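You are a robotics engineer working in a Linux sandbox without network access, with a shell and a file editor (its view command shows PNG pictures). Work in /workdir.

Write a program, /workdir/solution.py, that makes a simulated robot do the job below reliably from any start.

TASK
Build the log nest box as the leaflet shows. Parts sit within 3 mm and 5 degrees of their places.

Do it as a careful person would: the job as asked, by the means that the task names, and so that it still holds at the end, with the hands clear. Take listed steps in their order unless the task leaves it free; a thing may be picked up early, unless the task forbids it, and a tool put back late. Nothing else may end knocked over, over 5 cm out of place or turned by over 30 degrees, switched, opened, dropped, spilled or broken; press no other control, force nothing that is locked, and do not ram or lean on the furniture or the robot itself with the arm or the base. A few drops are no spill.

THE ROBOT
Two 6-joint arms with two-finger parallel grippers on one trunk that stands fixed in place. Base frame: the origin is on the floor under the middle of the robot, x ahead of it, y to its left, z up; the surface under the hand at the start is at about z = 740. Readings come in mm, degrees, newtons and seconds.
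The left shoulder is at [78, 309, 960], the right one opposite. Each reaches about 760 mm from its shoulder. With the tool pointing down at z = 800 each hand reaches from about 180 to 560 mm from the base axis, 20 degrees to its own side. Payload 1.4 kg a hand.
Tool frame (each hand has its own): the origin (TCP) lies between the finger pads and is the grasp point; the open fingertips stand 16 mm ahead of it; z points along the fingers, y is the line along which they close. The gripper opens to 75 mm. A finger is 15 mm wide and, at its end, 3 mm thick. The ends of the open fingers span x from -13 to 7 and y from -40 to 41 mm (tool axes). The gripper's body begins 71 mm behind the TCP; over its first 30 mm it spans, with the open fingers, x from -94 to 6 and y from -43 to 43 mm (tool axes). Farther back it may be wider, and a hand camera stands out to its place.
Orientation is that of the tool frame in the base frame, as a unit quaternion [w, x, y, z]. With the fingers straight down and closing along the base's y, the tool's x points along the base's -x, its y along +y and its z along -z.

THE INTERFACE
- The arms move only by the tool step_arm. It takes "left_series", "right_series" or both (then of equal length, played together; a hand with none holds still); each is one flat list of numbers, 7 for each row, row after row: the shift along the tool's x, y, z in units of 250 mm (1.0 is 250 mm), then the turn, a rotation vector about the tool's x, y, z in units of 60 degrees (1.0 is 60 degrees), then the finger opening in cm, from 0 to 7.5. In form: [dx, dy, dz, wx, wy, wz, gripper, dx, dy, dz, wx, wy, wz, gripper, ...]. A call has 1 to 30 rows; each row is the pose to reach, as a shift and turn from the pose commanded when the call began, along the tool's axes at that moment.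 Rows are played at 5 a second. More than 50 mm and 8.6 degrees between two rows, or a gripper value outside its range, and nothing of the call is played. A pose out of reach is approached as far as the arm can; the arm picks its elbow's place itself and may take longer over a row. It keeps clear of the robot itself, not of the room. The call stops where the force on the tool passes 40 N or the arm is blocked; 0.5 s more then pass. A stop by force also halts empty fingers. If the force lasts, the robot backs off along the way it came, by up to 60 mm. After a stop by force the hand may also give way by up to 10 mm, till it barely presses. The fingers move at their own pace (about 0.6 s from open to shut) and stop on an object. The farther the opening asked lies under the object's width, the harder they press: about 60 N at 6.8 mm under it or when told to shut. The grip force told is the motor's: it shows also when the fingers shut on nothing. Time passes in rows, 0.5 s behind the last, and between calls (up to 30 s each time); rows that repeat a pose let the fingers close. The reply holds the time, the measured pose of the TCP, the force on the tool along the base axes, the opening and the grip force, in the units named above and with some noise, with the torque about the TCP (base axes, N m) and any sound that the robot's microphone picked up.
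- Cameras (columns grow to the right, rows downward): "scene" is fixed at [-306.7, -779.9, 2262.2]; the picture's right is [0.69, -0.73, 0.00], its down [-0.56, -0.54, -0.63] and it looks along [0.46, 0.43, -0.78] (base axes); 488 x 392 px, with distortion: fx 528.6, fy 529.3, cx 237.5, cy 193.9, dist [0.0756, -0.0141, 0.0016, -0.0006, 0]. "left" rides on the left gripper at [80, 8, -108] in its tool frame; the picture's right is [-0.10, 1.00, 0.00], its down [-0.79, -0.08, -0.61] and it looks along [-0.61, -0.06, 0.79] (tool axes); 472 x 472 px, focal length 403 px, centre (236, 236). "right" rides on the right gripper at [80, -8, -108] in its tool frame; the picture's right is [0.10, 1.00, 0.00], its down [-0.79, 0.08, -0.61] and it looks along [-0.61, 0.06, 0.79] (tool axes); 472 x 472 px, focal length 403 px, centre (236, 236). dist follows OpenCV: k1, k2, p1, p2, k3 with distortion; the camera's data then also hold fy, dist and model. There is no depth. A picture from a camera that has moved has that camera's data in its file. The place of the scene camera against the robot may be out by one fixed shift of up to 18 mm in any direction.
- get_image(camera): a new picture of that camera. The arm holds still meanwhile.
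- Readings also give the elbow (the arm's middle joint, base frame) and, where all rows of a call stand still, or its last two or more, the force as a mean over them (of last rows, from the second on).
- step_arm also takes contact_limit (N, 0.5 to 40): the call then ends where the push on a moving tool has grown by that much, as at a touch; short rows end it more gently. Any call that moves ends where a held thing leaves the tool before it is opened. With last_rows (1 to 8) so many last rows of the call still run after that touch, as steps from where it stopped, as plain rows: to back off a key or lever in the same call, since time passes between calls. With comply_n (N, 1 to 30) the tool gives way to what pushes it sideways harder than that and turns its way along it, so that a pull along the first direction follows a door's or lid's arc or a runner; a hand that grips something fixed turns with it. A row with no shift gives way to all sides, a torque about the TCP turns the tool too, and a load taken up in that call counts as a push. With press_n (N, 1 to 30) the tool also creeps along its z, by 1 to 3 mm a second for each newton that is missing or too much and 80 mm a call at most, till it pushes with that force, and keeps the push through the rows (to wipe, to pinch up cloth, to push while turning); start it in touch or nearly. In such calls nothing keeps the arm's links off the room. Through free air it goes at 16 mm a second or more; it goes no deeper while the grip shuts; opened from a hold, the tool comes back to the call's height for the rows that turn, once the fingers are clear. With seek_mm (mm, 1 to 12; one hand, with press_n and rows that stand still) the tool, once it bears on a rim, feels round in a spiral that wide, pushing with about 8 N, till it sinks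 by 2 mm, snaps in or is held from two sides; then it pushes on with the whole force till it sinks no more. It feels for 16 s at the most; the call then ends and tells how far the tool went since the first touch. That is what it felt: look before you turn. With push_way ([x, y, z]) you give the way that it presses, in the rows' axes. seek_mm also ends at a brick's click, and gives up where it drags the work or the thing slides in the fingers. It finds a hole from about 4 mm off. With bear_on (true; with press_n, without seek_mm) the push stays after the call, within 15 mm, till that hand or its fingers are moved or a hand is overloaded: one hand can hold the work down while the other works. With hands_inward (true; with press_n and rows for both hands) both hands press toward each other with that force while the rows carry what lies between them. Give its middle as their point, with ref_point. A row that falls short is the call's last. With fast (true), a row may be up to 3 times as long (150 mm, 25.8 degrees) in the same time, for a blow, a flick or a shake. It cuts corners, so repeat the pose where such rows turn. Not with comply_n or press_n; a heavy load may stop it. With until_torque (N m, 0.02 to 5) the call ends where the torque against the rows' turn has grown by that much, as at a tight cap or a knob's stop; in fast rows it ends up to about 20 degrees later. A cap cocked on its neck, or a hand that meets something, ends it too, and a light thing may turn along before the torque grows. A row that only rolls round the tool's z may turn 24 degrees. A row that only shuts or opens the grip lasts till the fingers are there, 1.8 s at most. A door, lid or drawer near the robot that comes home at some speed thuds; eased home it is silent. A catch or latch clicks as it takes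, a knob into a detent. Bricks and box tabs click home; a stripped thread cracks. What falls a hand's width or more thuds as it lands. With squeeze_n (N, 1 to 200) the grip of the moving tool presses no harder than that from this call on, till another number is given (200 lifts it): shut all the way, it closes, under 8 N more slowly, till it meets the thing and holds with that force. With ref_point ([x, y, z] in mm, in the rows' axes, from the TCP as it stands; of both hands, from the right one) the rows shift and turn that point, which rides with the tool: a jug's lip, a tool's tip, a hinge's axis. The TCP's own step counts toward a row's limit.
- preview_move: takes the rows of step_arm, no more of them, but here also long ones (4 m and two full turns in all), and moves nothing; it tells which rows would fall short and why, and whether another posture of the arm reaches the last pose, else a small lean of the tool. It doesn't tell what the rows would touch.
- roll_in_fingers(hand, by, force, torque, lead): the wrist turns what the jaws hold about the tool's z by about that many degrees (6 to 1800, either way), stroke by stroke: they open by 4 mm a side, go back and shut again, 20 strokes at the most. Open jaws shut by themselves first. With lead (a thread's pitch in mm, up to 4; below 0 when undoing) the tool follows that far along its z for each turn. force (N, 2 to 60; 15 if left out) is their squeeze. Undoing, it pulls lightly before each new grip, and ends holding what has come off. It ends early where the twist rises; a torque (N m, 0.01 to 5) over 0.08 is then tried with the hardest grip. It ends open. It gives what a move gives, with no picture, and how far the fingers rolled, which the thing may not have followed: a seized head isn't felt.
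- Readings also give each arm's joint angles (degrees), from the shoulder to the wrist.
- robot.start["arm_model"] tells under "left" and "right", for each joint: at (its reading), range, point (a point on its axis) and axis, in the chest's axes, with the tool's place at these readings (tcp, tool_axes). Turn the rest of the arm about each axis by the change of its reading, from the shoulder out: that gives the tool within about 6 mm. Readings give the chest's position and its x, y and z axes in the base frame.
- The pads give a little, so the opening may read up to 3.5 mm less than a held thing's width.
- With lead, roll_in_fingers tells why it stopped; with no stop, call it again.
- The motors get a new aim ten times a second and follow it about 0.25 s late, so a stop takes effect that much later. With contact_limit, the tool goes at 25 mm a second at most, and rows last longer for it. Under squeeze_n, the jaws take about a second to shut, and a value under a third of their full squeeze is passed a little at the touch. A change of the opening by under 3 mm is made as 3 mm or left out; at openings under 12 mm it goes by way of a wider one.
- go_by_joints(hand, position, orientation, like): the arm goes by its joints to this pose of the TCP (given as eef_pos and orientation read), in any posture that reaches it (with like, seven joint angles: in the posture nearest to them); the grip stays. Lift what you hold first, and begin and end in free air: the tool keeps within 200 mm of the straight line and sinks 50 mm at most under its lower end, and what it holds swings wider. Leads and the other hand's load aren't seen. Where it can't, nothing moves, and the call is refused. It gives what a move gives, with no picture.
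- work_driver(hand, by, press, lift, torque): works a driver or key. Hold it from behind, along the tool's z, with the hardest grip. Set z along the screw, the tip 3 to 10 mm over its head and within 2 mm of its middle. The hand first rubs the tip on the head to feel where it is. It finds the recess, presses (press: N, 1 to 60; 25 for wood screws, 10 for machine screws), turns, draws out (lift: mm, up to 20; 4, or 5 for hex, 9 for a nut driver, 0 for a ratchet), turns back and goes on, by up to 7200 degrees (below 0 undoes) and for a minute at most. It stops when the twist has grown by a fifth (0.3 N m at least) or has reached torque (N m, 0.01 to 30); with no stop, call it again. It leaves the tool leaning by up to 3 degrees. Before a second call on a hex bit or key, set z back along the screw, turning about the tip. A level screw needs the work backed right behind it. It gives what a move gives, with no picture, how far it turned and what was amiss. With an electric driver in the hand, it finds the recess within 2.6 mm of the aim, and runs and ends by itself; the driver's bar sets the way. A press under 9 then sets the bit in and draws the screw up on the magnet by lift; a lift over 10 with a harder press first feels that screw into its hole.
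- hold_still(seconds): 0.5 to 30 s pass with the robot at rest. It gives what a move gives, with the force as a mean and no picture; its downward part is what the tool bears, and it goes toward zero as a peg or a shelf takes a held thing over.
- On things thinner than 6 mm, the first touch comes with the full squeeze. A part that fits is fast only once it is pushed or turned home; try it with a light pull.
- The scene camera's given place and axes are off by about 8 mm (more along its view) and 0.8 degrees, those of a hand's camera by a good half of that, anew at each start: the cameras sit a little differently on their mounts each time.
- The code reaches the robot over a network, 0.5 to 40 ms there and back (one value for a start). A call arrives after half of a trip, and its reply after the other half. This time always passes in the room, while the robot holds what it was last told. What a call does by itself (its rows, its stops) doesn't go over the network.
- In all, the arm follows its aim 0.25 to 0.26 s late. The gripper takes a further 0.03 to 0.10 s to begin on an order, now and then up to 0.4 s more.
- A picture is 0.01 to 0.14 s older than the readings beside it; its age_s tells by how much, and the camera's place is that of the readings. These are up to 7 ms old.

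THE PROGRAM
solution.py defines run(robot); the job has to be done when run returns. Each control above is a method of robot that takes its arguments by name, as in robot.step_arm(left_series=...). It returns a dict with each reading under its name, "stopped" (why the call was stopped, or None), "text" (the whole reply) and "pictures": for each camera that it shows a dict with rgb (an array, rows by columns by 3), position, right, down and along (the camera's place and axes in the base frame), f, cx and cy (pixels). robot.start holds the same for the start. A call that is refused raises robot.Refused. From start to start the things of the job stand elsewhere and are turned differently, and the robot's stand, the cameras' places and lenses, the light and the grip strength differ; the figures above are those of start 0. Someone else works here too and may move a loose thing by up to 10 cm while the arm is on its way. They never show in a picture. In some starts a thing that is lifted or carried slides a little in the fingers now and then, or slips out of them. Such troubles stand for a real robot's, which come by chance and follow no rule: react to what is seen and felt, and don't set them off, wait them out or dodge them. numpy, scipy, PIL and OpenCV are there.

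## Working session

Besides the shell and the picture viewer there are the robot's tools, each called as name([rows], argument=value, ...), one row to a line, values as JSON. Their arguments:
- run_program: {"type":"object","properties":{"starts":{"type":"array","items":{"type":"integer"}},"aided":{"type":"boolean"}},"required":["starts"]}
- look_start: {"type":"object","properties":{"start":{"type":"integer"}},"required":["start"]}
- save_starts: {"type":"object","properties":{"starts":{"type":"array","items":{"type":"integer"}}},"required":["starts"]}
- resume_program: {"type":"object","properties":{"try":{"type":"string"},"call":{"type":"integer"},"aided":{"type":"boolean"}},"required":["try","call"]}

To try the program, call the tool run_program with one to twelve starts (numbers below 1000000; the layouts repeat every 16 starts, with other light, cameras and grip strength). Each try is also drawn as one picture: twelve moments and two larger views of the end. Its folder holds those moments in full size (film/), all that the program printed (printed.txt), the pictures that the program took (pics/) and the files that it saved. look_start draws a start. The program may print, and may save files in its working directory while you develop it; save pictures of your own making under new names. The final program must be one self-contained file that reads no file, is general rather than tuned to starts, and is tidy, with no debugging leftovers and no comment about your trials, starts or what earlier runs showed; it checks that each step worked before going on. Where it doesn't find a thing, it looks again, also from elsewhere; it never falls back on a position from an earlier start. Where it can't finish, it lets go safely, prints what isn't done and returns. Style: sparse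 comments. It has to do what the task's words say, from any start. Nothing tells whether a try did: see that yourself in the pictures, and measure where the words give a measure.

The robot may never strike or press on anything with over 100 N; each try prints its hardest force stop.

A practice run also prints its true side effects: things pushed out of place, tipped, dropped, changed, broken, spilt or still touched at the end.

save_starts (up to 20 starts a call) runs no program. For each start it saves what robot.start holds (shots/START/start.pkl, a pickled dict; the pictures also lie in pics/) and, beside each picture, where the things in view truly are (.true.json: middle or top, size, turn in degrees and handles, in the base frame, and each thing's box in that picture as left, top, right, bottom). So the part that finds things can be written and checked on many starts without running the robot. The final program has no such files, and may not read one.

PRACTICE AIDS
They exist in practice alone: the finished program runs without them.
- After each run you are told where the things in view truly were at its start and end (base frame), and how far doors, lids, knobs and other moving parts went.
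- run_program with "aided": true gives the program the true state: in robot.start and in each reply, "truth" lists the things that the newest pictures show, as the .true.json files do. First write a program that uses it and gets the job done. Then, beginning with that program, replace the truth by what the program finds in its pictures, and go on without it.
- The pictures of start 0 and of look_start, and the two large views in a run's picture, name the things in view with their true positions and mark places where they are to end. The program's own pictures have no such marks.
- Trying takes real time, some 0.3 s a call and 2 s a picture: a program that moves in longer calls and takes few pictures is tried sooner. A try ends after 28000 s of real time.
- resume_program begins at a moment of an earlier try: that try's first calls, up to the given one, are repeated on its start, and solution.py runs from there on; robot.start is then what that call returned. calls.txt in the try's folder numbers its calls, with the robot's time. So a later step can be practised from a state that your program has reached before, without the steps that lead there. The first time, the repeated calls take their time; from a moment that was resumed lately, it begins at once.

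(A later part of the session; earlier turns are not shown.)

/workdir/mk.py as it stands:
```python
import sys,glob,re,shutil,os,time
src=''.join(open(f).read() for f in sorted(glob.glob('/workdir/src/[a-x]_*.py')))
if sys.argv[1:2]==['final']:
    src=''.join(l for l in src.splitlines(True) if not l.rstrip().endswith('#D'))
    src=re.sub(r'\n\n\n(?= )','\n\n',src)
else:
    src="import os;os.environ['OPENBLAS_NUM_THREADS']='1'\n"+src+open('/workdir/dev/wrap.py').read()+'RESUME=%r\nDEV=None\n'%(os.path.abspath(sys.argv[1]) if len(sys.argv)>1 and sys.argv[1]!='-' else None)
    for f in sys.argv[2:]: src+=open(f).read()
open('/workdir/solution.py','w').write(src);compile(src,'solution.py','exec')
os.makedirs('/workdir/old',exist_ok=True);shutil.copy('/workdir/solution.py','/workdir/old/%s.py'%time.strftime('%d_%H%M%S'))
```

```bash
cd /workdir && cat src/f_task.py
```

```text
# ---------------------------------------------------------------- the job

NOTCHES = {"long": LONG_NOTCH, "short": SHORT_NOTCH, "gable": SHORT_NOTCH, "ridge": LONG_NOTCH, "roof": LONG_NOTCH}
IN_HAND = np.diag([2.5, 0.4, 2.5, 1.2, 2.5, 0.7]) ** 2
IN_SEAT = np.diag([0.9, 0.9, 0.4, 1.2, 0.25, 0.6]) ** 2
SLIP = np.diag([5, 0.3, 4, 1, 5, 0.7]) ** 2
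TUMBLE = np.diag([4, 4, 6, 6, 3, 2.0]) ** 2
OUTWARD_CREEP = 0.8  # pressing down, the soft arms push a log away from the robot
ON_SIDE = adjoint(turn("x", 90))
SITE_SURROUND = Shape([(OTHER, box((-125, 125), (-130, 130), (0, 100)))])


class GiveUp(Exception):
    """The job cannot be finished."""


class Builder:
    def __init__(self, robot):
        self.robot, self.world = robot, World()
        self.hands = [Hand(robot, name, self.world) for name in SIDE]
        self.hands[0].other, self.hands[1].other = self.hands[::-1]
        self.planner, self.seats, self.eyes = Planner(self.world, self.hands), [], []
        self.floor, self.dropped = None, None

    # ---- getting about

    def travel(self, hand, q, grip=None, exact=False):
        if not hand.other.parked and not hand.other.held:
            self.park(hand.other)
        path, pace = self.planner.route(hand, q), 0.8 if hand.held else 1.0
        if exact:
            hand.settle(path, grip, pace)
        else:
            hand.play(path + [q], grip, pace)
        if hand.adrift or np.abs(hand.joints - q).max() > (1.6 if exact else 3):
            note('resync', hand.adrift, hand.joints - q)  #D
            hand.jump(q)
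            if exact:
                hand.settle([q])

    def park(self, hand):
        hand.play(self.planner.route(hand, hand.home))
        if hand.adrift or not hand.parked:
            hand.jump(hand.home)

    def recover(self, hand):
        """After a stop the commanded pose is unknown: rise into free air and set it anew."""
        for _ in range(3):
            try:
                hand.play(self.planner.raised(hand, hand.joints, min(hand.pose[2, 3] + 60, 1000)))
                hand.jump(np.clip(hand.joints, JOINT_MIN + 3, JOINT_MAX - 3))
                return
            except (Stopped, self.robot.Refused):
                continue

    # ---- finding the parts

    def prepare(self):
        for hand in sorted(self.hands, key=lambda h: -h.side * h.reading[1, 3]):
            hand.jump(hand.home)
        for hand in self.hands:
            shots = [(self.robot.start["pictures"][hand.name], self.robot.start[hand.name + "_gripper_width"])]
            self.travel(hand, inverse(hand.side, polar(hand.side, -15, 280, 1000)))
            shots.append((hand.snap(), hand.opening))
            hand.camera.calibrate([(View(picture, hand.camera, opening), opening) for picture, opening in shots])
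            hand.look(shots[1][0])
            for bearing, radius, pitch in ((-42, 350, 3), (-15, 395, 8), (10, 300, 0)):
                self.travel(hand, inverse(hand.side, polar(hand.side, bearing, radius, 990, pitch)), 0)
                hand.look()

    def lookouts(self, hand):
        """Many safe poses to look from, as joints and as poses: off the railing, the leaflet, the parts and a busy hand."""
        world = self.world
        bearing, radius, height, *angles = RNG.uniform((-70, 150, 880, -115, -35, -45), (55, 660, 1040, 115, 35, 35), (14000, 6)).T
        bearing *= hand.side
        angles[0] += bearing
        places = np.c_[radius * np.cos(bearing * RAD), radius * np.sin(bearing * RAD), height] + axis_of(hand.side) * [1, 1, 0]
        tools = poses_of(Rotation.from_euler("ZXY", np.transpose(angles), degrees=True), places) @ DOWN
        q = inverse(hand.side, tools)
        fine = (joint_room(q) > 3) & (places[:, 0] > 190) & (places[:, 1] * hand.side > -110) & clear_of_trunk(hand.side, tools)
        q, tools = q[fine][:1500], (hand.pose @ inv(hand.reading) @ tools[fine])[:1500]
        corners = swept(tools, HAND_CORNERS)
        widest = (corners[..., 1] * hand.side).max(1) * hand.side
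        safe = (np.abs(widest) < 530) | (world.inland[world.cell_of(np.c_[np.full(len(widest), 450), widest])] > 10)
        safe &= world.clear_of_leaflet(corners, 30) & (corners[..., 2].min(1) > TABLE + 115)
        for part in world.parts:
            top = apply(part.pose, part.shape.corners)[:, 2].max()
            safe &= ((norm(corners[..., :2] - part.middle[:2]) > 170) | (corners[..., 2] > top + 35)).all(1)
        if hand.other.held:
            inmost = (apply(hand.other.pose, HAND_CORNERS)[:, 1] * hand.side).max()
            safe &= (corners[..., 1] * hand.side).min(1) > inmost + 55
        return q[safe], tools[safe]

    def look_at(self, targets, cells=(), hands=None):
        """Take the view that shows most of some (part, worth) targets, best from the side, and of points on the table.

        Gives the hand that looked, if any, and the share of each target that was in view.
        """
        best = (0.03, None, None, None, np.zeros(len(targets)))
        for hand in hands or self.hands:
            qs, tools = self.lookouts(hand)
            if not len(qs):
                continue
            eyes, view = tools @ hand.camera.mount, hand.view
            backs, ease = np.linalg.inv(eyes), 1 / (1 + np.abs(qs - hand.joints).max(1) / 200 + 0.3 * hand.parked)
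            hidden = {grip: grow(hand.camera.hidden(view, grip), 10) for grip in (0, 75)}
            for eye in self.eyes[-5:]:
                ease *= np.clip(norm(eyes[:, :3, 3] - eye) / 120, 0.4, 1)

            def shown(points, grip):
                points = swept(backs, points)
                uv = view.pixels(points)
                inside = (np.abs(uv - view.middle) < 215).all(-1) & (points[..., 2] > 100) & (points[..., 2] < 450)
                return inside & ~view.lookup(hidden[grip], uv)

            for grip in hidden:
                score, shares = 0.02 * shown(np.reshape(cells, (-1, 3)), grip).sum(1), np.zeros((len(targets), len(qs)))
                for k, (part, worth) in enumerate(targets):
                    shares[k] = shown(apply(part.pose, part.shape.skin[::9] * [1.15, 1, 1]), grip).mean(1)
                    towards = eyes[:, :3, 3] - part.middle
                    side_on = np.minimum(np.abs(towards @ part.pose[:3, 1]) / norm(towards), 0.5 if part.parent is None else 1)
                    score = score + shares[k] ** 8 * worth * (0.3 + side_on) * np.minimum(330 / norm(towards), 1.3)
                i = (score * ease).argmax()
                if score[i] * ease[i] > best[0]:
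                    best = (score[i] * ease[i], hand, qs[i], grip, shares[:, i])
        _, hand, q, grip, shares = best
        if hand:
            self.travel(hand, q, grip)
            hand.look()
            self.eyes.append(hand.view.eye[:3, 3])
        return hand, shares

    def search(self, looks, enough=lambda: False):
        """Look about until all parts are known, or enough of them."""
        world = self.world
        for _ in range(looks):
            if not world.missing() or enough():
                return
            leads = world.open_leads(3.5)
            unseen = (world.searched < 1) & grow(world.inland > 0, 3) & (world.leaflet < 20) & ~world.footprints(self.planner.obstacles())
            cells = world.cells[::3, ::3][unseen[::3, ::3]]
            note('search', world.missing(), len(leads), 'leads', len(cells), 'cells')  #D
            if not self.inspect(leads, np.c_[cells, np.full(len(cells), TABLE)]):
                world.searched[:], world.leads, world.upset = 0, [], True

    def inspect(self, leads, cells, least=0):
        """Look at some leads and points of the table, and count the look for each lead in view."""
        tried = [p.tries for p in leads]
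        hand, shares = self.look_at([(p, (1.5 + p.likely) / (1 + p.tries)) for p in leads], cells)
        for lead, tries, share in zip(leads, tried, shares):
            for p in self.world.leads:
                p.tries = tries + max(share ** 3, least) if norm(p.middle - lead.middle) < 30 else p.tries
        return hand

    def is_holed(self, gable):
        for _ in range(4):
            if gable.hole[1] < 0.6 and gable.hole[0] < 0.1 and gable in self.world.loose():
                self.look_at([(gable, 1)])
        note('hole', gable.middle, gable.hole)  #D
        return gable.hole[0] > 0.15 * gable.hole[1]

    # ---- taking and setting down

    def approach(self, plan):
        """Bring the open fingers round a part; False if it is no longer there."""
        hand, part = plan.hand, plan.part
        built, back = isinstance(part.parent, Part), BACK_OFF[part.kind]

        def away():
            return shift(z=back) @ part.pose @ plan.tool if built else part.pose @ plan.tool @ shift(z=-back)

        planned = part.pose
        part.shunned.append((hand, plan.tool))
        for attempt in range(3):
            q = hand.solve(away())
            if joint_room(q) < -3:
                return False
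            self.travel(hand, q, plan.opening, exact=True)
            hand.look()
            if part not in self.world.parts or norm(part.pose[:3, 3] - planned[:3, 3]) > 15:
                part.shunned = []
                return False
            miss = to_twist(inv(hand.pose) @ away())
            note('approach', part.kind, 'miss', miss, 'seen', part.seen, 'q %.2f %.2f' % (part.quality, hand.view.quality))  #D
            if hand.view.quality > 0.5 and norm(miss[:3]) < 5 and norm(miss[3:]) < 2.5:
                break
        if norm(miss[:2]) > 12:
            return False
        hand.glide(part.pose @ plan.tool, 9)
        miss = to_twist(inv(hand.pose) @ part.pose @ plan.tool)
        note('at grasp', miss)  #D
        if norm(miss[:3]) > (6 if plan.tilt else 3) and not hand.adrift:
            if plan.tilt:
                hand.glide(part.pose @ plan.tool)
            else:
                hand.play(hand.dither(hand.solve(part.pose @ plan.tool, hand.joints), 1.7, 5))
            miss = to_twist(inv(hand.pose) @ part.pose @ plan.tool)
            note('at grasp', miss)  #D
        if norm(miss[:3]) > (10 if plan.tilt else 7):
            hand.glide(away())
            return False
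        return True

    def pinch(self, plan, force=200):
        hand = plan.hand
        if abs(plan.tilt) > 10:  # bearing down and shutting by steps, the lower finger stays at the part's foot
            if plan.part.kind not in ("gable", "roof"):
                hand.glide(shift(z=-0.45 * abs(plan.tilt)) @ hand.pose, 6)
            for opening in np.arange(plan.opening - 5, plan.width, -5):
                hand.fingers(opening)
        hand.fingers(0, squeeze_n=force)
        note('pinch width', hand.opening, 'tilt', plan.tilt, 'pitch %.0f' % (np.arcsin(abs(plan.tool[0, 2])) / RAD))  #D
        return abs(hand.opening - plan.width + 0.5) < 2.5 or (plan.tilt != 0 and -6 < hand.opening - plan.width < 12)

    def let_go(self, hand, opening, rise, along_fingers=False):
        hand.fingers(opening)
        hand.held = None
        hand.glide(hand.pose @ shift(z=-rise) if along_fingers else shift(z=rise) @ hand.pose, 14)

    def pick(self, plan):
        hand, part, world = plan.hand, plan.part, self.world
        part.tries += 1
        if not self.approach(plan):
            return False
        built = isinstance(part.parent, Part)
        if not self.pinch(plan):
            world.loosen(part, flat_spread(part.local, 6, 4))
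            self.let_go(hand, plan.opening, BACK_OFF[part.kind], not built)
            hand.look()
            return False
        if part.seat:
            part.seat.part, part.seat = None, None
        self.grasped(plan)
        hand.glide(shift(z=HOVER[part.kind]) @ hand.pose if built else shift(z=10) @ hand.pose @ shift(z=-38), 14)
        before = part.local  #D
        hand.look()
        note('in hand', to_twist(inv(before) @ part.local), 'seen', part.seen, 'q %.2f' % part.quality, 'w', hand.opening)  #D
        return self.still_holds(hand)

    def grasped(self, plan):
        """Note that a part is in the hand, centred and turned flat between the pads."""
        hand, part = plan.hand, plan.part
        m, width, across = inv(hand.pose) @ part.pose, part.grasps.width, 2 if part.roll == 90 else 1
        middle = apply(inv(m), np.array([0, 0, 8.0]))
        middle[across] = part.shape.centre[across]
        middle, axis = apply(m, middle), np.cross(m[:3, across], [0, np.sign(m[1, across]), 0])
        angle = np.arcsin(norm(axis)) / RAD
        left = np.clip((hand.opening - width + 0.3) / 0.27, 0, angle) if hand.opening > width + 1 else 0
        square = from_twist(np.r_[0, 0, 0, axis / (norm(axis) + 1e-9) * (angle - left)])
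        axes = ON_SIDE if part.roll == 90 else np.eye(6)
        spread = IN_HAND + np.diag([0, 0, 0, plan.tilt / 4, 0, 0]) ** 2
        self.world.put(part, hand, shift(*middle * [1, 0, 1]) @ square @ shift(*-middle) @ m, axes @ spread @ axes.T, axes @ SLIP @ axes.T)
        hand.held, part.shunned, part.handy = part, [], False

    def still_holds(self, hand):
        if hand.held and hand.opening < 9:
            note('DROPPED', hand.held.kind, hand.held.middle)  #D
            self.world.lose(hand.held)
            self.dropped, hand.held = (hand.held, hand.held.pose), None
        return hand.held is not None

    def carry(self, hand, goal):
        """Bring the held part to a pose and look; False if it was lost on the way."""
        q = hand.solve(goal @ inv(hand.held.local))
        if joint_room(q) < -3:
            return False
        self.travel(hand, q, exact=True)
        if self.still_holds(hand):
            self.world.loosen(hand.held, np.diag([0.7, 0.05, 0.7, 0.1, 0.7, 0.1]) ** 2)
            hand.look()
        return self.still_holds(hand)

    def set_down(self, hand, wish=None, keep_out=()):
        """Put the held part on a free place of the table, if possible as wished."""
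        part, world = hand.held, self.world
        for _ in range(3):
            place, lean = self.planner.place_for(hand, wish, keep_out)
            if place is None or not self.carry(hand, shift(z=30) @ place @ lean):
                return False
            if self.planner.room_round(part, [place])[0] > 5:
                break
            note('! place taken')  #D
        hand.glide(shift(z=-1.5) @ place @ lean @ inv(part.local), 7)
        at = part.laid(part.pose)
        world.put(part, None, at, flat_spread(at, 3, 2))
        self.let_go(hand, min(part.grasps.width + 18, 75), BACK_OFF[part.kind], True)
        hand.look()
        note('set down', part.kind, part in world.parts, part.middle, 'q %.2f' % part.quality, 'wish', wish is not None)  #D
        part.tries = 0
        return part in world.parts

    def relocate(self, part, wish, keep_out):
        """Move a part to a free place on the table, with the hand that can best meet the wish."""
        lifts = part.grasps.lifts
        plans = [p for hand in self.hands for p in itertools.islice(self.planner.takes(hand, part, allowed=lifts), 0, 9, 3)]
< truncated lines 296-469 >
...ion(*arguments)
        except (Stopped, self.robot.Refused, ValueError) as reason:
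            note('STOPPED', reason, _tb.format_exc() if isinstance(reason, ValueError) else '')  #D
            for hand in self.hands:
                if not self.still_holds(hand):
                    hand.grip = min(hand.opening + 14, 75) if hand.grip == 0 else hand.grip
                if hand.adrift:
                    self.recover(hand)
            return False

    def empty_hands(self):
        for hand in self.hands:
            for _ in range(3):
                if hand.held:
                    self.guarded(self.set_down, hand, None, [(SITE_SURROUND, p.pose) for p in self.world.loose("floor")])
            if hand.held:
                raise GiveUp("a part could not be set down")

    # ---- seating a part

    def target(self, seat, follow=0.7):
        """The seat's pose on the floor, moved by a share of the way to where its supports really are."""
        if self.floor not in self.world.parts:
            raise Stopped("the floor has been moved")
        local = seat.local
        if len(seat.below) == 2 and all(s.part for s in seat.below):
            notch = []
            for s in seat.below:
                crossing = apply(inv(s.local), local[:3, 3]) * [1, 0, 0] + [0, 0, 21]
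                if s.part.local[:3, 0] @ s.local[:3, 0] < 0:
                    crossing[0] *= -1
                notch.append(apply(inv(local) @ s.part.local, crossing))
            a, b = sorted(notch, key=lambda n: n[0])
            middle, skew = np.clip((a + b) / 2 * follow, -2.5, 2.5), (b[1] - a[1]) / (b[0] - a[0]) / RAD
            local = local @ shift(*middle[:2]) @ turn("z", np.clip(max(follow, 0) * skew, -1, 1))
        return shift(x=min(follow, 0) * OUTWARD_CREEP) @ self.floor.pose @ local

    def misfit(self, part, goal):
        """How far the part's two notches are from their places, along the goal's axes."""
        notches = box((-NOTCHES[part.kind], NOTCHES[part.kind]), (0,), (5,))
        return apply(inv(goal) @ part.pose, notches) - notches

    def off_seat(self, part, seat):
        """The part's offset from its seat as a share of what is allowed."""
        goal = self.floor.pose @ seat.local
        goal = goal if goal[:3, 0] @ part.pose[:3, 0] > 0 else goal @ HALF_TURN
        roll = np.arctan2(*(inv(goal) @ part.pose)[2, 1:3]) / RAD
        note('sits?', seat.name, self.misfit(part, goal).ravel(), 'roll %.1f q %.2f' % (roll, part.quality), part.seen)  #D
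        return max((np.abs(self.misfit(part, goal)) / [2.2 if part.kind == "roof" else 2.8, 2.8, 3.2]).max(), abs(roll) / 5)

    def descend(self, hand, joints_for, top, wiggle):
        """Lower the held part. The wrist circles, so that the notches find each other; last, their play is used to plumb the wall."""
        circling = np.linspace(top - 8.5, 2.5, top - 4 if wiggle else 5)
        steps = [(h, 0.7) for h in (top - 3, top - 6, *circling)]
        steps += [(h, -1) for h in (2, 1.5, 1, 0, -1.5, -3, -3)] if wiggle else [(h, 0.6) for h in (1, -5, -7, -7)]
        path = np.array(hand.leading([joints_for(*step) for step in steps], 0.02))
        radius = np.r_[0, 0, np.linspace(0.5, 1, len(circling)), 0.45, 0.2] * wiggle
        phase = np.arange(len(radius)) * 72 * RAD
        path[:len(radius), 3:5] += np.c_[np.cos(phase) / 240, np.sin(phase) / 166] * radius[:, None] / RAD
        hand.play(path)

    def shaken(self, seat, share=1.0):
        """Work at a seat moves the layers just under it within their play, and may move the floor."""
        self.world.loosen(self.floor, flat_spread(self.floor.local, 0.5 * share, 0.25 * share))
        for k, other in enumerate(self.seats):
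            if other.part:
                size = share * 0.6 ** max(self.seats.index(seat) // 2 - k // 2, 1)
                self.world.loosen(other.part, flat_spread(other.part.local, 1.1 * size, 0.5 * size))

    def seat_part(self, plan, seat):
        hand, part, world, floor = plan.hand, plan.part, self.world, self.floor
        flip = np.eye(4) if plan.goal[:3, 0] @ self.target(seat)[:3, 0] > 0 else HALF_TURN
        roof, top, watcher = part.kind == "roof", HOVER[part.kind] - 17, None

        def goal(follow=0.7):
            return self.target(seat, follow) @ flip

        def joints_for(height, follow=0.7):
            return hand.solve(shift(z=height) @ goal(follow) @ inv(part.local), hand.joints)

        def misfit_seen():
            for camera in filter(None, (hand, watcher)):
                camera.look()
            return self.misfit(part, goal())

        def report(tag):  #D
            note(tag, self.misfit(part, goal()).ravel(), 'roll %.1f' % to_twist(inv(goal()) @ part.pose)[3], 'q %.2f/%.2f' % (hand.view.quality, part.quality), part.seen, watcher and 'W %.2f' % watcher.view.quality)  #D

        if not self.carry(hand, shift(z=HOVER[part.kind]) @ goal()):
            return False
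        report('hover')  #D
        for attempt in range(5):
            if not watcher and (roof or attempt >= 2):
                watcher = self.look_at([(part, 1), (self.seats[7].part or floor, 0.5)], hands=[hand.other])[0]
            for _ in range(4):
                if joint_room(joints_for(top)) < -3:
                    return False
                hand.settle([joints_for(top)])
                miss = misfit_seen() - [0, 0, top]
                if not self.still_holds(hand) or part.quality < 0.35:
                    return False
                report('above')  #D
                if (np.abs(miss) < [2 if roof else 2.5, 2.5, 5]).all():
                    break
            self.descend(hand, joints_for, top, 0 if roof else 4.5 + attempt / 2)
            report('felt')  #D
            self.shaken(seat)
            world.loosen(part, np.diag([0.2, 0.05, 0.2, 0.1, 0.3, 0.1]) ** 2)
            miss = misfit_seen()
            report('down')  #D
            home = miss[:, 2].max() < 3 and np.abs(miss[:, 0]).max() < (1.6 if roof else 4)
            if home or attempt == 4 or not self.still_holds(hand):
                break
            hand.glide(shift(z=top) @ goal() @ inv(part.local), 7)
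        if not hand.held:
            return False
        if home and not roof:
            world.put(part, floor, inv(floor.pose) @ goal(1), IN_SEAT, TUMBLE)
        else:
            world.put(part, floor, inv(floor.pose) @ part.pose, TUMBLE / 9, TUMBLE)
        seat.part, part.seat, seat.misses = part, seat, seat.misses + 1
        self.let_go(hand, plan.width + 13, 50)
        self.shaken(seat, 0.5)
        misfit_seen()
        report('released')  #D
        return self.confirm(seat, doubt=not home)

    def confirm(self, seat, doubt):
        """Make sure that a part sits in its seat, in doubt from more sides; else strike it off."""
        part, world = seat.part, self.world
        part.play = TUMBLE
        for looks in range(4):
            clear = part.seen > 30 and part.quality > 0.5
            if not doubt and clear and self.off_seat(part, seat) < (0.8 if looks == 0 else 1):
                part.play = None
                return True
            if looks == 3 or (looks == 2 and clear):
                break
            doubt = False
            world.loosen(part, IN_SEAT)
            self.look_at([(part, 1)])
        note('! not seated', seat.name, clear)  #D
        self.strike_off(seat)
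        if part.quality < 0.35:
            world.lose(part)
        return False

    def strike_off(self, seat):
        """A seat counts as empty, and so do those that rest on it."""
        if seat.part:
            seat.part.seat, seat.part = None, None
        for other in self.seats:
            if seat in other.below and other.part:
                self.strike_off(other)

    def candidates(self, seat):
        parts = [p for p in self.world.loose(seat.kind) if seat.holed is None or self.is_holed(p) == seat.holed]
        return [p for p in parts if p in self.world.parts]

    def above(self, seat, part=None):
        """What a hand must keep clear of at a seat: not the parts right under its fingers."""
        under = [s.part for s in self.seats if s.part and norm(s.local[:2, 3] - seat.local[:2, 3]) < 5]
        return self.planner.obstacles(part, self.floor, *under)

    def work_on(self, seat):
        """One step toward filling a seat: seat a part, or move one so that it can be done."""
        world, planner, site = self.world, self.planner, self.floor.pose
        surround, goal = [(SITE_SURROUND, site)], self.target(seat)
        parts = sorted((p for p in world.parts if p.parent is self.floor and not p.seat), key=lambda p: -p.middle[2])
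        if len(parts) > 1 or parts and (parts[0].kind != seat.kind or seat.attempts % 3 == 0):
            if self.relocate(parts[0], self.wish_for(parts[0], site), surround):
                world.lose(parts[0])
                self.search(5, lambda: parts[0].kind not in world.missing())
            return
        if not parts:
            self.search(15, lambda: self.candidates(seat))
            parts = self.candidates(seat)
        if not parts:
            return self.uncover(surround) if seat.attempts > 2 else None
        parts.sort(key=lambda p: norm(p.middle - site[:3, 3]) + 70 * p.tries)
        for part in world.loose():
            if part.roll and (part.tries < 2 or part in parts and all(p.roll for p in parts)):
                part.tries += 0.5
                if self.stand_up(part, site, surround) is not None:
                    return
        plans = [None if p.roll else planner.transfer(p, goal, self.above(seat, p)) for p in parts]
        if plans[0] is None and any(plans) and norm(parts[0].middle - site[:3, 3]) < 250 and parts[0].tries < 2:
            if self.relocate(parts[0], self.wish_for(parts[0], site, seat), surround) is not None:
                return
        if any(plans):
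            plan = min(filter(None, plans), key=lambda p: p.cost + norm(p.part.middle - site[:3, 3]) / 70 + p.part.tries)
            note('---', seat.name, 'plans', sum(map(bool, plans)), (plan.hand.name, plan.part.middle, round(plan.cost, 1)))  #D
            return self.pick(plan) and self.seat_part(plan, seat)
        note('---', seat.name, 'plans 0')  #D
        wanted = sorted(parts, key=lambda p: p.middle[0] + 50 * p.tries)
        if any(planner.seating_grasps(hand, seat.kind, goal, self.above(seat, parts[0]), 6).any() for hand in self.hands):
            for part in wanted:
                if self.fetch(part, self.wish_for(part, site, seat), surround) is not None:
                    return
            spot = wanted[0].middle
        else:
            spot = goal[:3, 3]
        for part in sorted(world.loose(), key=lambda p: norm(p.middle - spot)):
            part.shunned = []
            if part is not self.floor and norm(part.middle - spot) < 260 and self.relocate(part, None, surround + [(SITE_SURROUND, shift(*spot[:2], TABLE))]) is not None:
                return

    def uncover(self, keep_out):
        """Move the part that lies nearest to something that cannot be made out, which it may hide or prop up."""
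        pairs = [(p.shape.distance(apply(inv(p.pose) @ lead.pose, lead.shape.skin)).min(), k)
                 for k, p in enumerate(self.world.loose()) for lead in self.world.leads if p is not self.floor]
        if pairs and min(pairs)[0] < 40:
            part = self.world.loose()[min(pairs)[1]]
            self.relocate(part, self.wish_for(part, self.floor.pose), keep_out + [(SITE_SURROUND, shift(*part.middle[:2], TABLE))])

    def look_ahead(self):
        """Move a late part that the walls would shut off, while it can still be reached."""
        site = self.floor.pose
        for part in self.world.loose("ridge") + self.world.loose("gable"):
            if not part.handy and not part.roll and part.tries < 3 and norm(part.middle - site[:3, 3]) < 330 and part in self.world.parts:
                if not self.wish_for(part, site, alone=True).holds(part.pose):
                    if self.relocate(part, self.wish_for(part, site), [(SITE_SURROUND, site)]) is None:
                        continue
                part.handy = part.tries == 0

    def build(self):
        self.prepare()
        checkpoint(self)  #D
        self.carry_on()

    def carry_on(self):
        for _ in range(150):
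            checkpoint(self)  #D
            if self.floor not in self.world.parts:
                self.set_up_site()
                continue
            seat = next((s for s in self.seats if s.part is None), None)
            if seat is None:
                return
            seat.attempts += 1
            if seat.attempts > 12:
                raise GiveUp(f"the {seat.name} could not be seated")
            if seat.attempts == 1:
                self.guarded(self.look_ahead)
            elif seat.misses > 1:
                seat.misses = 0
                if not all(self.guarded(self.confirm, s, True) for s in seat.below):
                    continue
            self.empty_hands()
            self.guarded(self.work_on, seat)
            self.empty_hands()
            if self.dropped:
                self.guarded(self.find_dropped, seat)
            if self.seats[-1].part:
                self.guarded(self.confirm, self.seats[-1], True)

    def find_dropped(self, seat):
        """A part that fell just over its seat may lie in it or near; else it is sought on the table."""
        (part, at), self.dropped, goal = self.dropped, None, self.target(seat)
        if part.kind == seat.kind and not seat.part and norm((at - goal)[:2, 3]) < 15 and not part.roll:
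            goal = goal if goal[:3, 0] @ at[:3, 0] > 0 else goal @ HALF_TURN
            self.world.put(part, self.floor, inv(self.floor.pose) @ goal, TUMBLE / 4, TUMBLE)
            seat.part, part.seat = part, seat
            self.confirm(seat, True)
        self.search(10, lambda: part.kind not in self.world.missing())

    def withdraw(self):
        """Let go of anything held, as low as can be done, and take the hands away."""
        for hand in self.hands:
            if hand.held and not self.guarded(self.set_down, hand) and hand.held:
                lowest = apply(hand.held.pose, hand.held.shape.corners)[:, 2].min()
                self.guarded(lambda: hand.play(hand.line(shift(z=TABLE - lowest) @ hand.pose), contact_limit=10))
                self.guarded(self.let_go, hand, 60, 50)
        for hand in self.hands:
            for _ in range(2):
                if not hand.parked:
                    self.guarded(self.park, hand)


def run(robot):
    builder = Builder(robot)
    try:
        builder.build()
    except Exception as reason:
        note('GiveUp:', reason, '' if isinstance(reason, GiveUp) else _tb.format_exc())  #D
        print(f"Stopped: {reason}.")
    builder.withdraw()
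    left = [seat.name for seat in builder.seats or make_seats(1) if seat.part is None]
    print("Not done: " + ", ".join(left) + "." if left else "The nest box is built.")
```

```bash
cd /workdir && python3 mk.py && cp -r src old/src_017 && sed -n 296,470p src/f_task.py
```

```text
        options = []
        for aim in (wish, None) if plans else ():
            places = self.planner.parking(part, [(p.hand, p.carrying) for p in plans], aim, keep_out)
            options = options or [(plan.cost + place[0], k) for k, (plan, place) in enumerate(zip(plans, places)) if place]
        note('relocate', part.kind, part.middle, options and (plans[min(options)[1]].hand.name, plans[min(options)[1]].tilt, round(min(options)[0], 1)))  #D
        if not options:
            return None
        plan = plans[min(options)[1]]
        return self.pick(plan) and self.set_down(plan.hand, wish, keep_out)

    def fetch(self, part, wish, keep_out):
        """Relocate a part, or else draw it nearer. Like these, it gives None if there is no way."""
        done = self.relocate(part, wish, keep_out)
        if done is None and part.parent is None:
            part.shunned = part.shunned[-2:]
            return self.draw_near(part)
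        return done

    def stand_up(self, part, site, keep_out):
        """Roll a fallen part back by a quarter turn: one hand lifts it and passes it to the other."""
        planner = self.planner
        grasps = {hand: planner.giving_grasps(hand, part) for hand in self.hands}
        plans = [next(planner.takes(hand, part, allowed=grasps[hand]), None) for hand in self.hands]
        note('stand up', part.kind, part.roll, part.middle, [g.sum() for g in grasps.values()], [p and round(p.cost, 1) for p in plans])  #D
        if not any(plans):
            return self.fetch(part, Wish(planner, part, grasps, planner.obstacles(part)), keep_out)
        plan = min(filter(None, plans), key=lambda p: p.cost)
        return self.pick(plan) and self.hand_over(plan.hand) and self.set_down(plan.hand.other, self.wish_for(part, site), keep_out)

    def hand_over(self, giver):
        part, taker = giver.held, giver.other
        plan, twin = self.planner.meeting(giver, part, inv(part.local)) or (None, None)
        note('hand over', plan and (plan.goal[:3, 3], heading(plan.goal), plan.tool[:3, 3], twin[2, 2]))  #D
        if not plan or not self.carry(giver, plan.goal):
            return False
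        if not self.approach(plan):
            return False
        if not self.pinch(plan):
            self.let_go(taker, plan.opening, BACK_OFF[part.kind], True)
            return False
        opening, part.roll, part.local = min(part.grasps.width + 14, 75), part.roll - 90, part.local @ twin
        self.grasped(plan)
        self.let_go(giver, opening, BACK_OFF[part.kind], True)
        taker.look()
        note('handed', part.local[:3, 3], 'q %.2f' % part.quality, 'w', taker.opening)  #D
        return self.still_holds(taker)

    def slide(self, plan):
        """Pinch or hook a part and draw it over the table to the plan's goal."""
        hand, part, world, hooked = plan.hand, plan.part, self.world, plan.opening == 0
        if not self.approach(plan):
            return False
        if hooked or self.pinch(plan, 14 if plan.tilt else 200):
            hold = inv(part.pose) @ shift(z=-5 if hooked else 1.5) @ hand.pose
            path = [hand.solve(m @ hold) for m in between(part.pose, plan.goal, 14)]
            hand.play(hand.leading(list(itertools.takewhile(lambda q: joint_room(q) > -3, path))))
            at = part.laid(hand.pose @ inv(hold))
            world.put(part, None, at, flat_spread(at, 7 + 5 * hooked, 5 + 2 * hooked))
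            part.shunned = []
            if hooked and len(ROLLS[part.kind]) > 1:  # it may have rolled over
                world.lose(part)
        self.let_go(hand, plan.opening, BACK_OFF[part.kind], not hooked)
        hand.look()
        note('slid', part.kind, part in self.world.parts, part.middle, heading(part.pose), 'goal', plan.goal[:2, 3], heading(plan.goal), plan.tilt)  #D
        return True

    def slide_plan(self, part, goal):
        plans, grasps, bodies = [], part.grasps, self.planner.obstacles(part)
        pull, across = (goal - part.pose)[:3, 3], np.cross([0, 0, 1], part.pose[:3, 0])
        fitting = (grasps.opening > 0) | (np.sign((part.pose @ grasps.tool)[:, :3, 2] @ across) * (pull @ across) < -0.9 * norm(pull))
        for hand in self.hands:
            for plan in self.planner.takes(hand, part, allowed=fitting & self.planner.reaches(hand, goal @ grasps.tool, 5)):
                way = [m @ plan.tool for m in between(part.pose, goal, 30)]
                if min(joint_room(hand.solve(m)) for m in way) > 2 and clearance(swept(way, hand_points(plan.opening)), bodies) > 6:
                    plan.goal = goal
                    plans.append(plan)
                    break
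        return min(plans, key=lambda p: p.cost, default=None)

    def draw_near(self, part):
        """Slide a part that is too far off to be lifted toward the nearer arm."""
        inward = min(((axis_of(side) - part.middle) * [1, 1, 0] for side in SIDE.values()), key=norm)
        for distance, swerve in itertools.product((190, 140, 90, 45), (0, 20, -20, 45, -45)):
            goal = shift(*apply(turn("z", swerve), inward) * distance / norm(inward)) @ part.pose
            if (norm(inward) - distance > (370 if part.kind == "roof" else 430) and not self.in_the_way(part, goal, 12, 40) and
                    self.world.inland[self.world.cell_of(apply(goal, part.shape.corners))].min() > 25):
                plan = self.slide_plan(part, goal)
                if plan:
                    return self.slide(plan)

    # ---- the building site

    def seats_for(self, site):
        """The entrance faces the robot."""
        return make_seats(1 if site[:2, 1] @ [-1, 0.1] > 0 else -1)

    def strain(self, site):
        """How awkward the hardest seats are to reach with the floor at a pose."""
        total = 0
        for seat in self.seats_for(site)[-8:]:
            grasps, hand = GRASPS[seat.kind, 0], self.hands[seat.kind in ("short", "roof")]
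            tools = site @ seat.local @ grasps.tool[grasps.level]
            for room in (14, 28):
                fine = self.planner.reaches(hand, tools, room) & self.planner.reaches(hand, shift(z=45) @ tools, room - 4)
                total += grasps.cost[grasps.level][fine].min(initial=30 if room < 20 else 2)
        return total

    def in_the_way(self, part, goal, margin, end_margin):
        way = between(part.pose, goal, 25)
        return [p for p in self.world.loose() + self.world.open_leads(5.5) if p is not part and (
            clearance(apply(p.pose, p.shape.skin), [(part.shape, m) for m in way]) < margin or
            clearance(apply(p.pose, p.shape.skin), [(part.shape, goal)]) < end_margin)]

    def choose_site(self, floor):
        yaw, sites = heading(floor.pose), [floor.pose]
        sites += [on_table(x, y, yaw - wrap(yaw, 90)) for x in range(340, 480, 15) for y in range(-60, 61, 20)]
        costs = []
        for site in sites:
            inside = self.world.inland[self.world.cell_of(apply(site, floor.shape.corners))].min()
            costs.append(0.5 * self.strain(site) + max(0, 28 - inside) + (site is not sites[0]) * 0.7 + abs(site[0, 3] - 405) / 40 +
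                         sum(0.5 + 6 * (p.kind == "roof") for p in self.in_the_way(floor, site, 8, 22)) +
                         sum(p.kind == "roof" for p in self.in_the_way(floor, site, 0, 60)))
        note('site', sites[int(np.argmin(costs))][:2, 3], min(costs), 'now', costs[0], floor.middle)  #D
        return sites[int(np.argmin(costs))]

    def wish_for(self, part, site, seat=None, alone=False):
        """That a hand can take a part straight to its seat, once the seats before that are filled."""
        if part.roll:
            return None
        seats = self.seats or self.seats_for(site)
        seat = seat or [s for s in seats if s.kind == part.kind][-2:][int(part.kind == "gable" and part.hole[0] > 0.15 * part.hole[1])]
        built = [(SHAPES[s.kind], site @ s.local) for s in seats[:seats.index(seat)]]
        at_seat = [body for body, s in zip(built, seats) if norm(s.local[:2, 3] - seat.local[:2, 3]) > 5]
        loose = [(p.shape, p.pose) for p in self.world.loose() if p is not part and p.kind != "floor" and not alone]
        grasps = {hand: self.planner.seating_grasps(hand, part.kind, site @ seat.local, at_seat, 8) for hand in self.hands}
        return Wish(self.planner, part, grasps, [(SHAPES["floor"], site), *built, *loose])

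    def set_up_site(self):
        """Bring the floor to where both arms can build on it, clearing its way first."""
        floor, self.seats = None, []
        for attempt in range(30):
            self.empty_hands()
            self.guarded(self.search, 16 if attempt == 0 else 2)
            self.guarded(self.search, 40, lambda: self.world.loose("floor"))
            if not self.world.loose("floor"):
                raise GiveUp("the floor was not found")
            if floor not in self.world.parts or attempt == 9:
                floor = self.floor = self.world.loose("floor")[0]
                site = self.choose_site(floor)
            miss = to_twist(inv(site) @ floor.pose)
            if norm(miss[:3]) < 15 and abs(miss[5]) < 6:
                break
            way = [(floor.shape, m) for m in between(floor.pose, site, 30)] + [(SITE_SURROUND, site)]
            blockers = sorted(self.in_the_way(floor, site, 8, 22), key=lambda p: (p.tries, p.middle[0]))
            plan = None if blockers else self.slide_plan(floor, site)
            if blockers and blockers[0] in self.world.leads:
                self.guarded(self.inspect, blockers[:1], (), 1)
            elif blockers:
                blockers[0].tries += 1
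                self.guarded(self.relocate, blockers[0], self.wish_for(blockers[0], site), way)
            elif plan:
                self.guarded(self.slide, plan)
            else:
                halfway = between(floor.pose, site, 35)
                plan = next(filter(None, (self.slide_plan(floor, m) for m in halfway[-2::-1])), None)
                if plan is None:
                    raise GiveUp("the floor is out of reach")
                self.guarded(self.slide, plan)
        self.seats = self.seats_for(floor.pose)

    def guarded(self, action, *arguments):
        """Run one action; after a stop, get back to a safe state."""
        try:
            return action(*arguments)
        except (Stopped, self.robot.Refused, ValueError) as reason:
```

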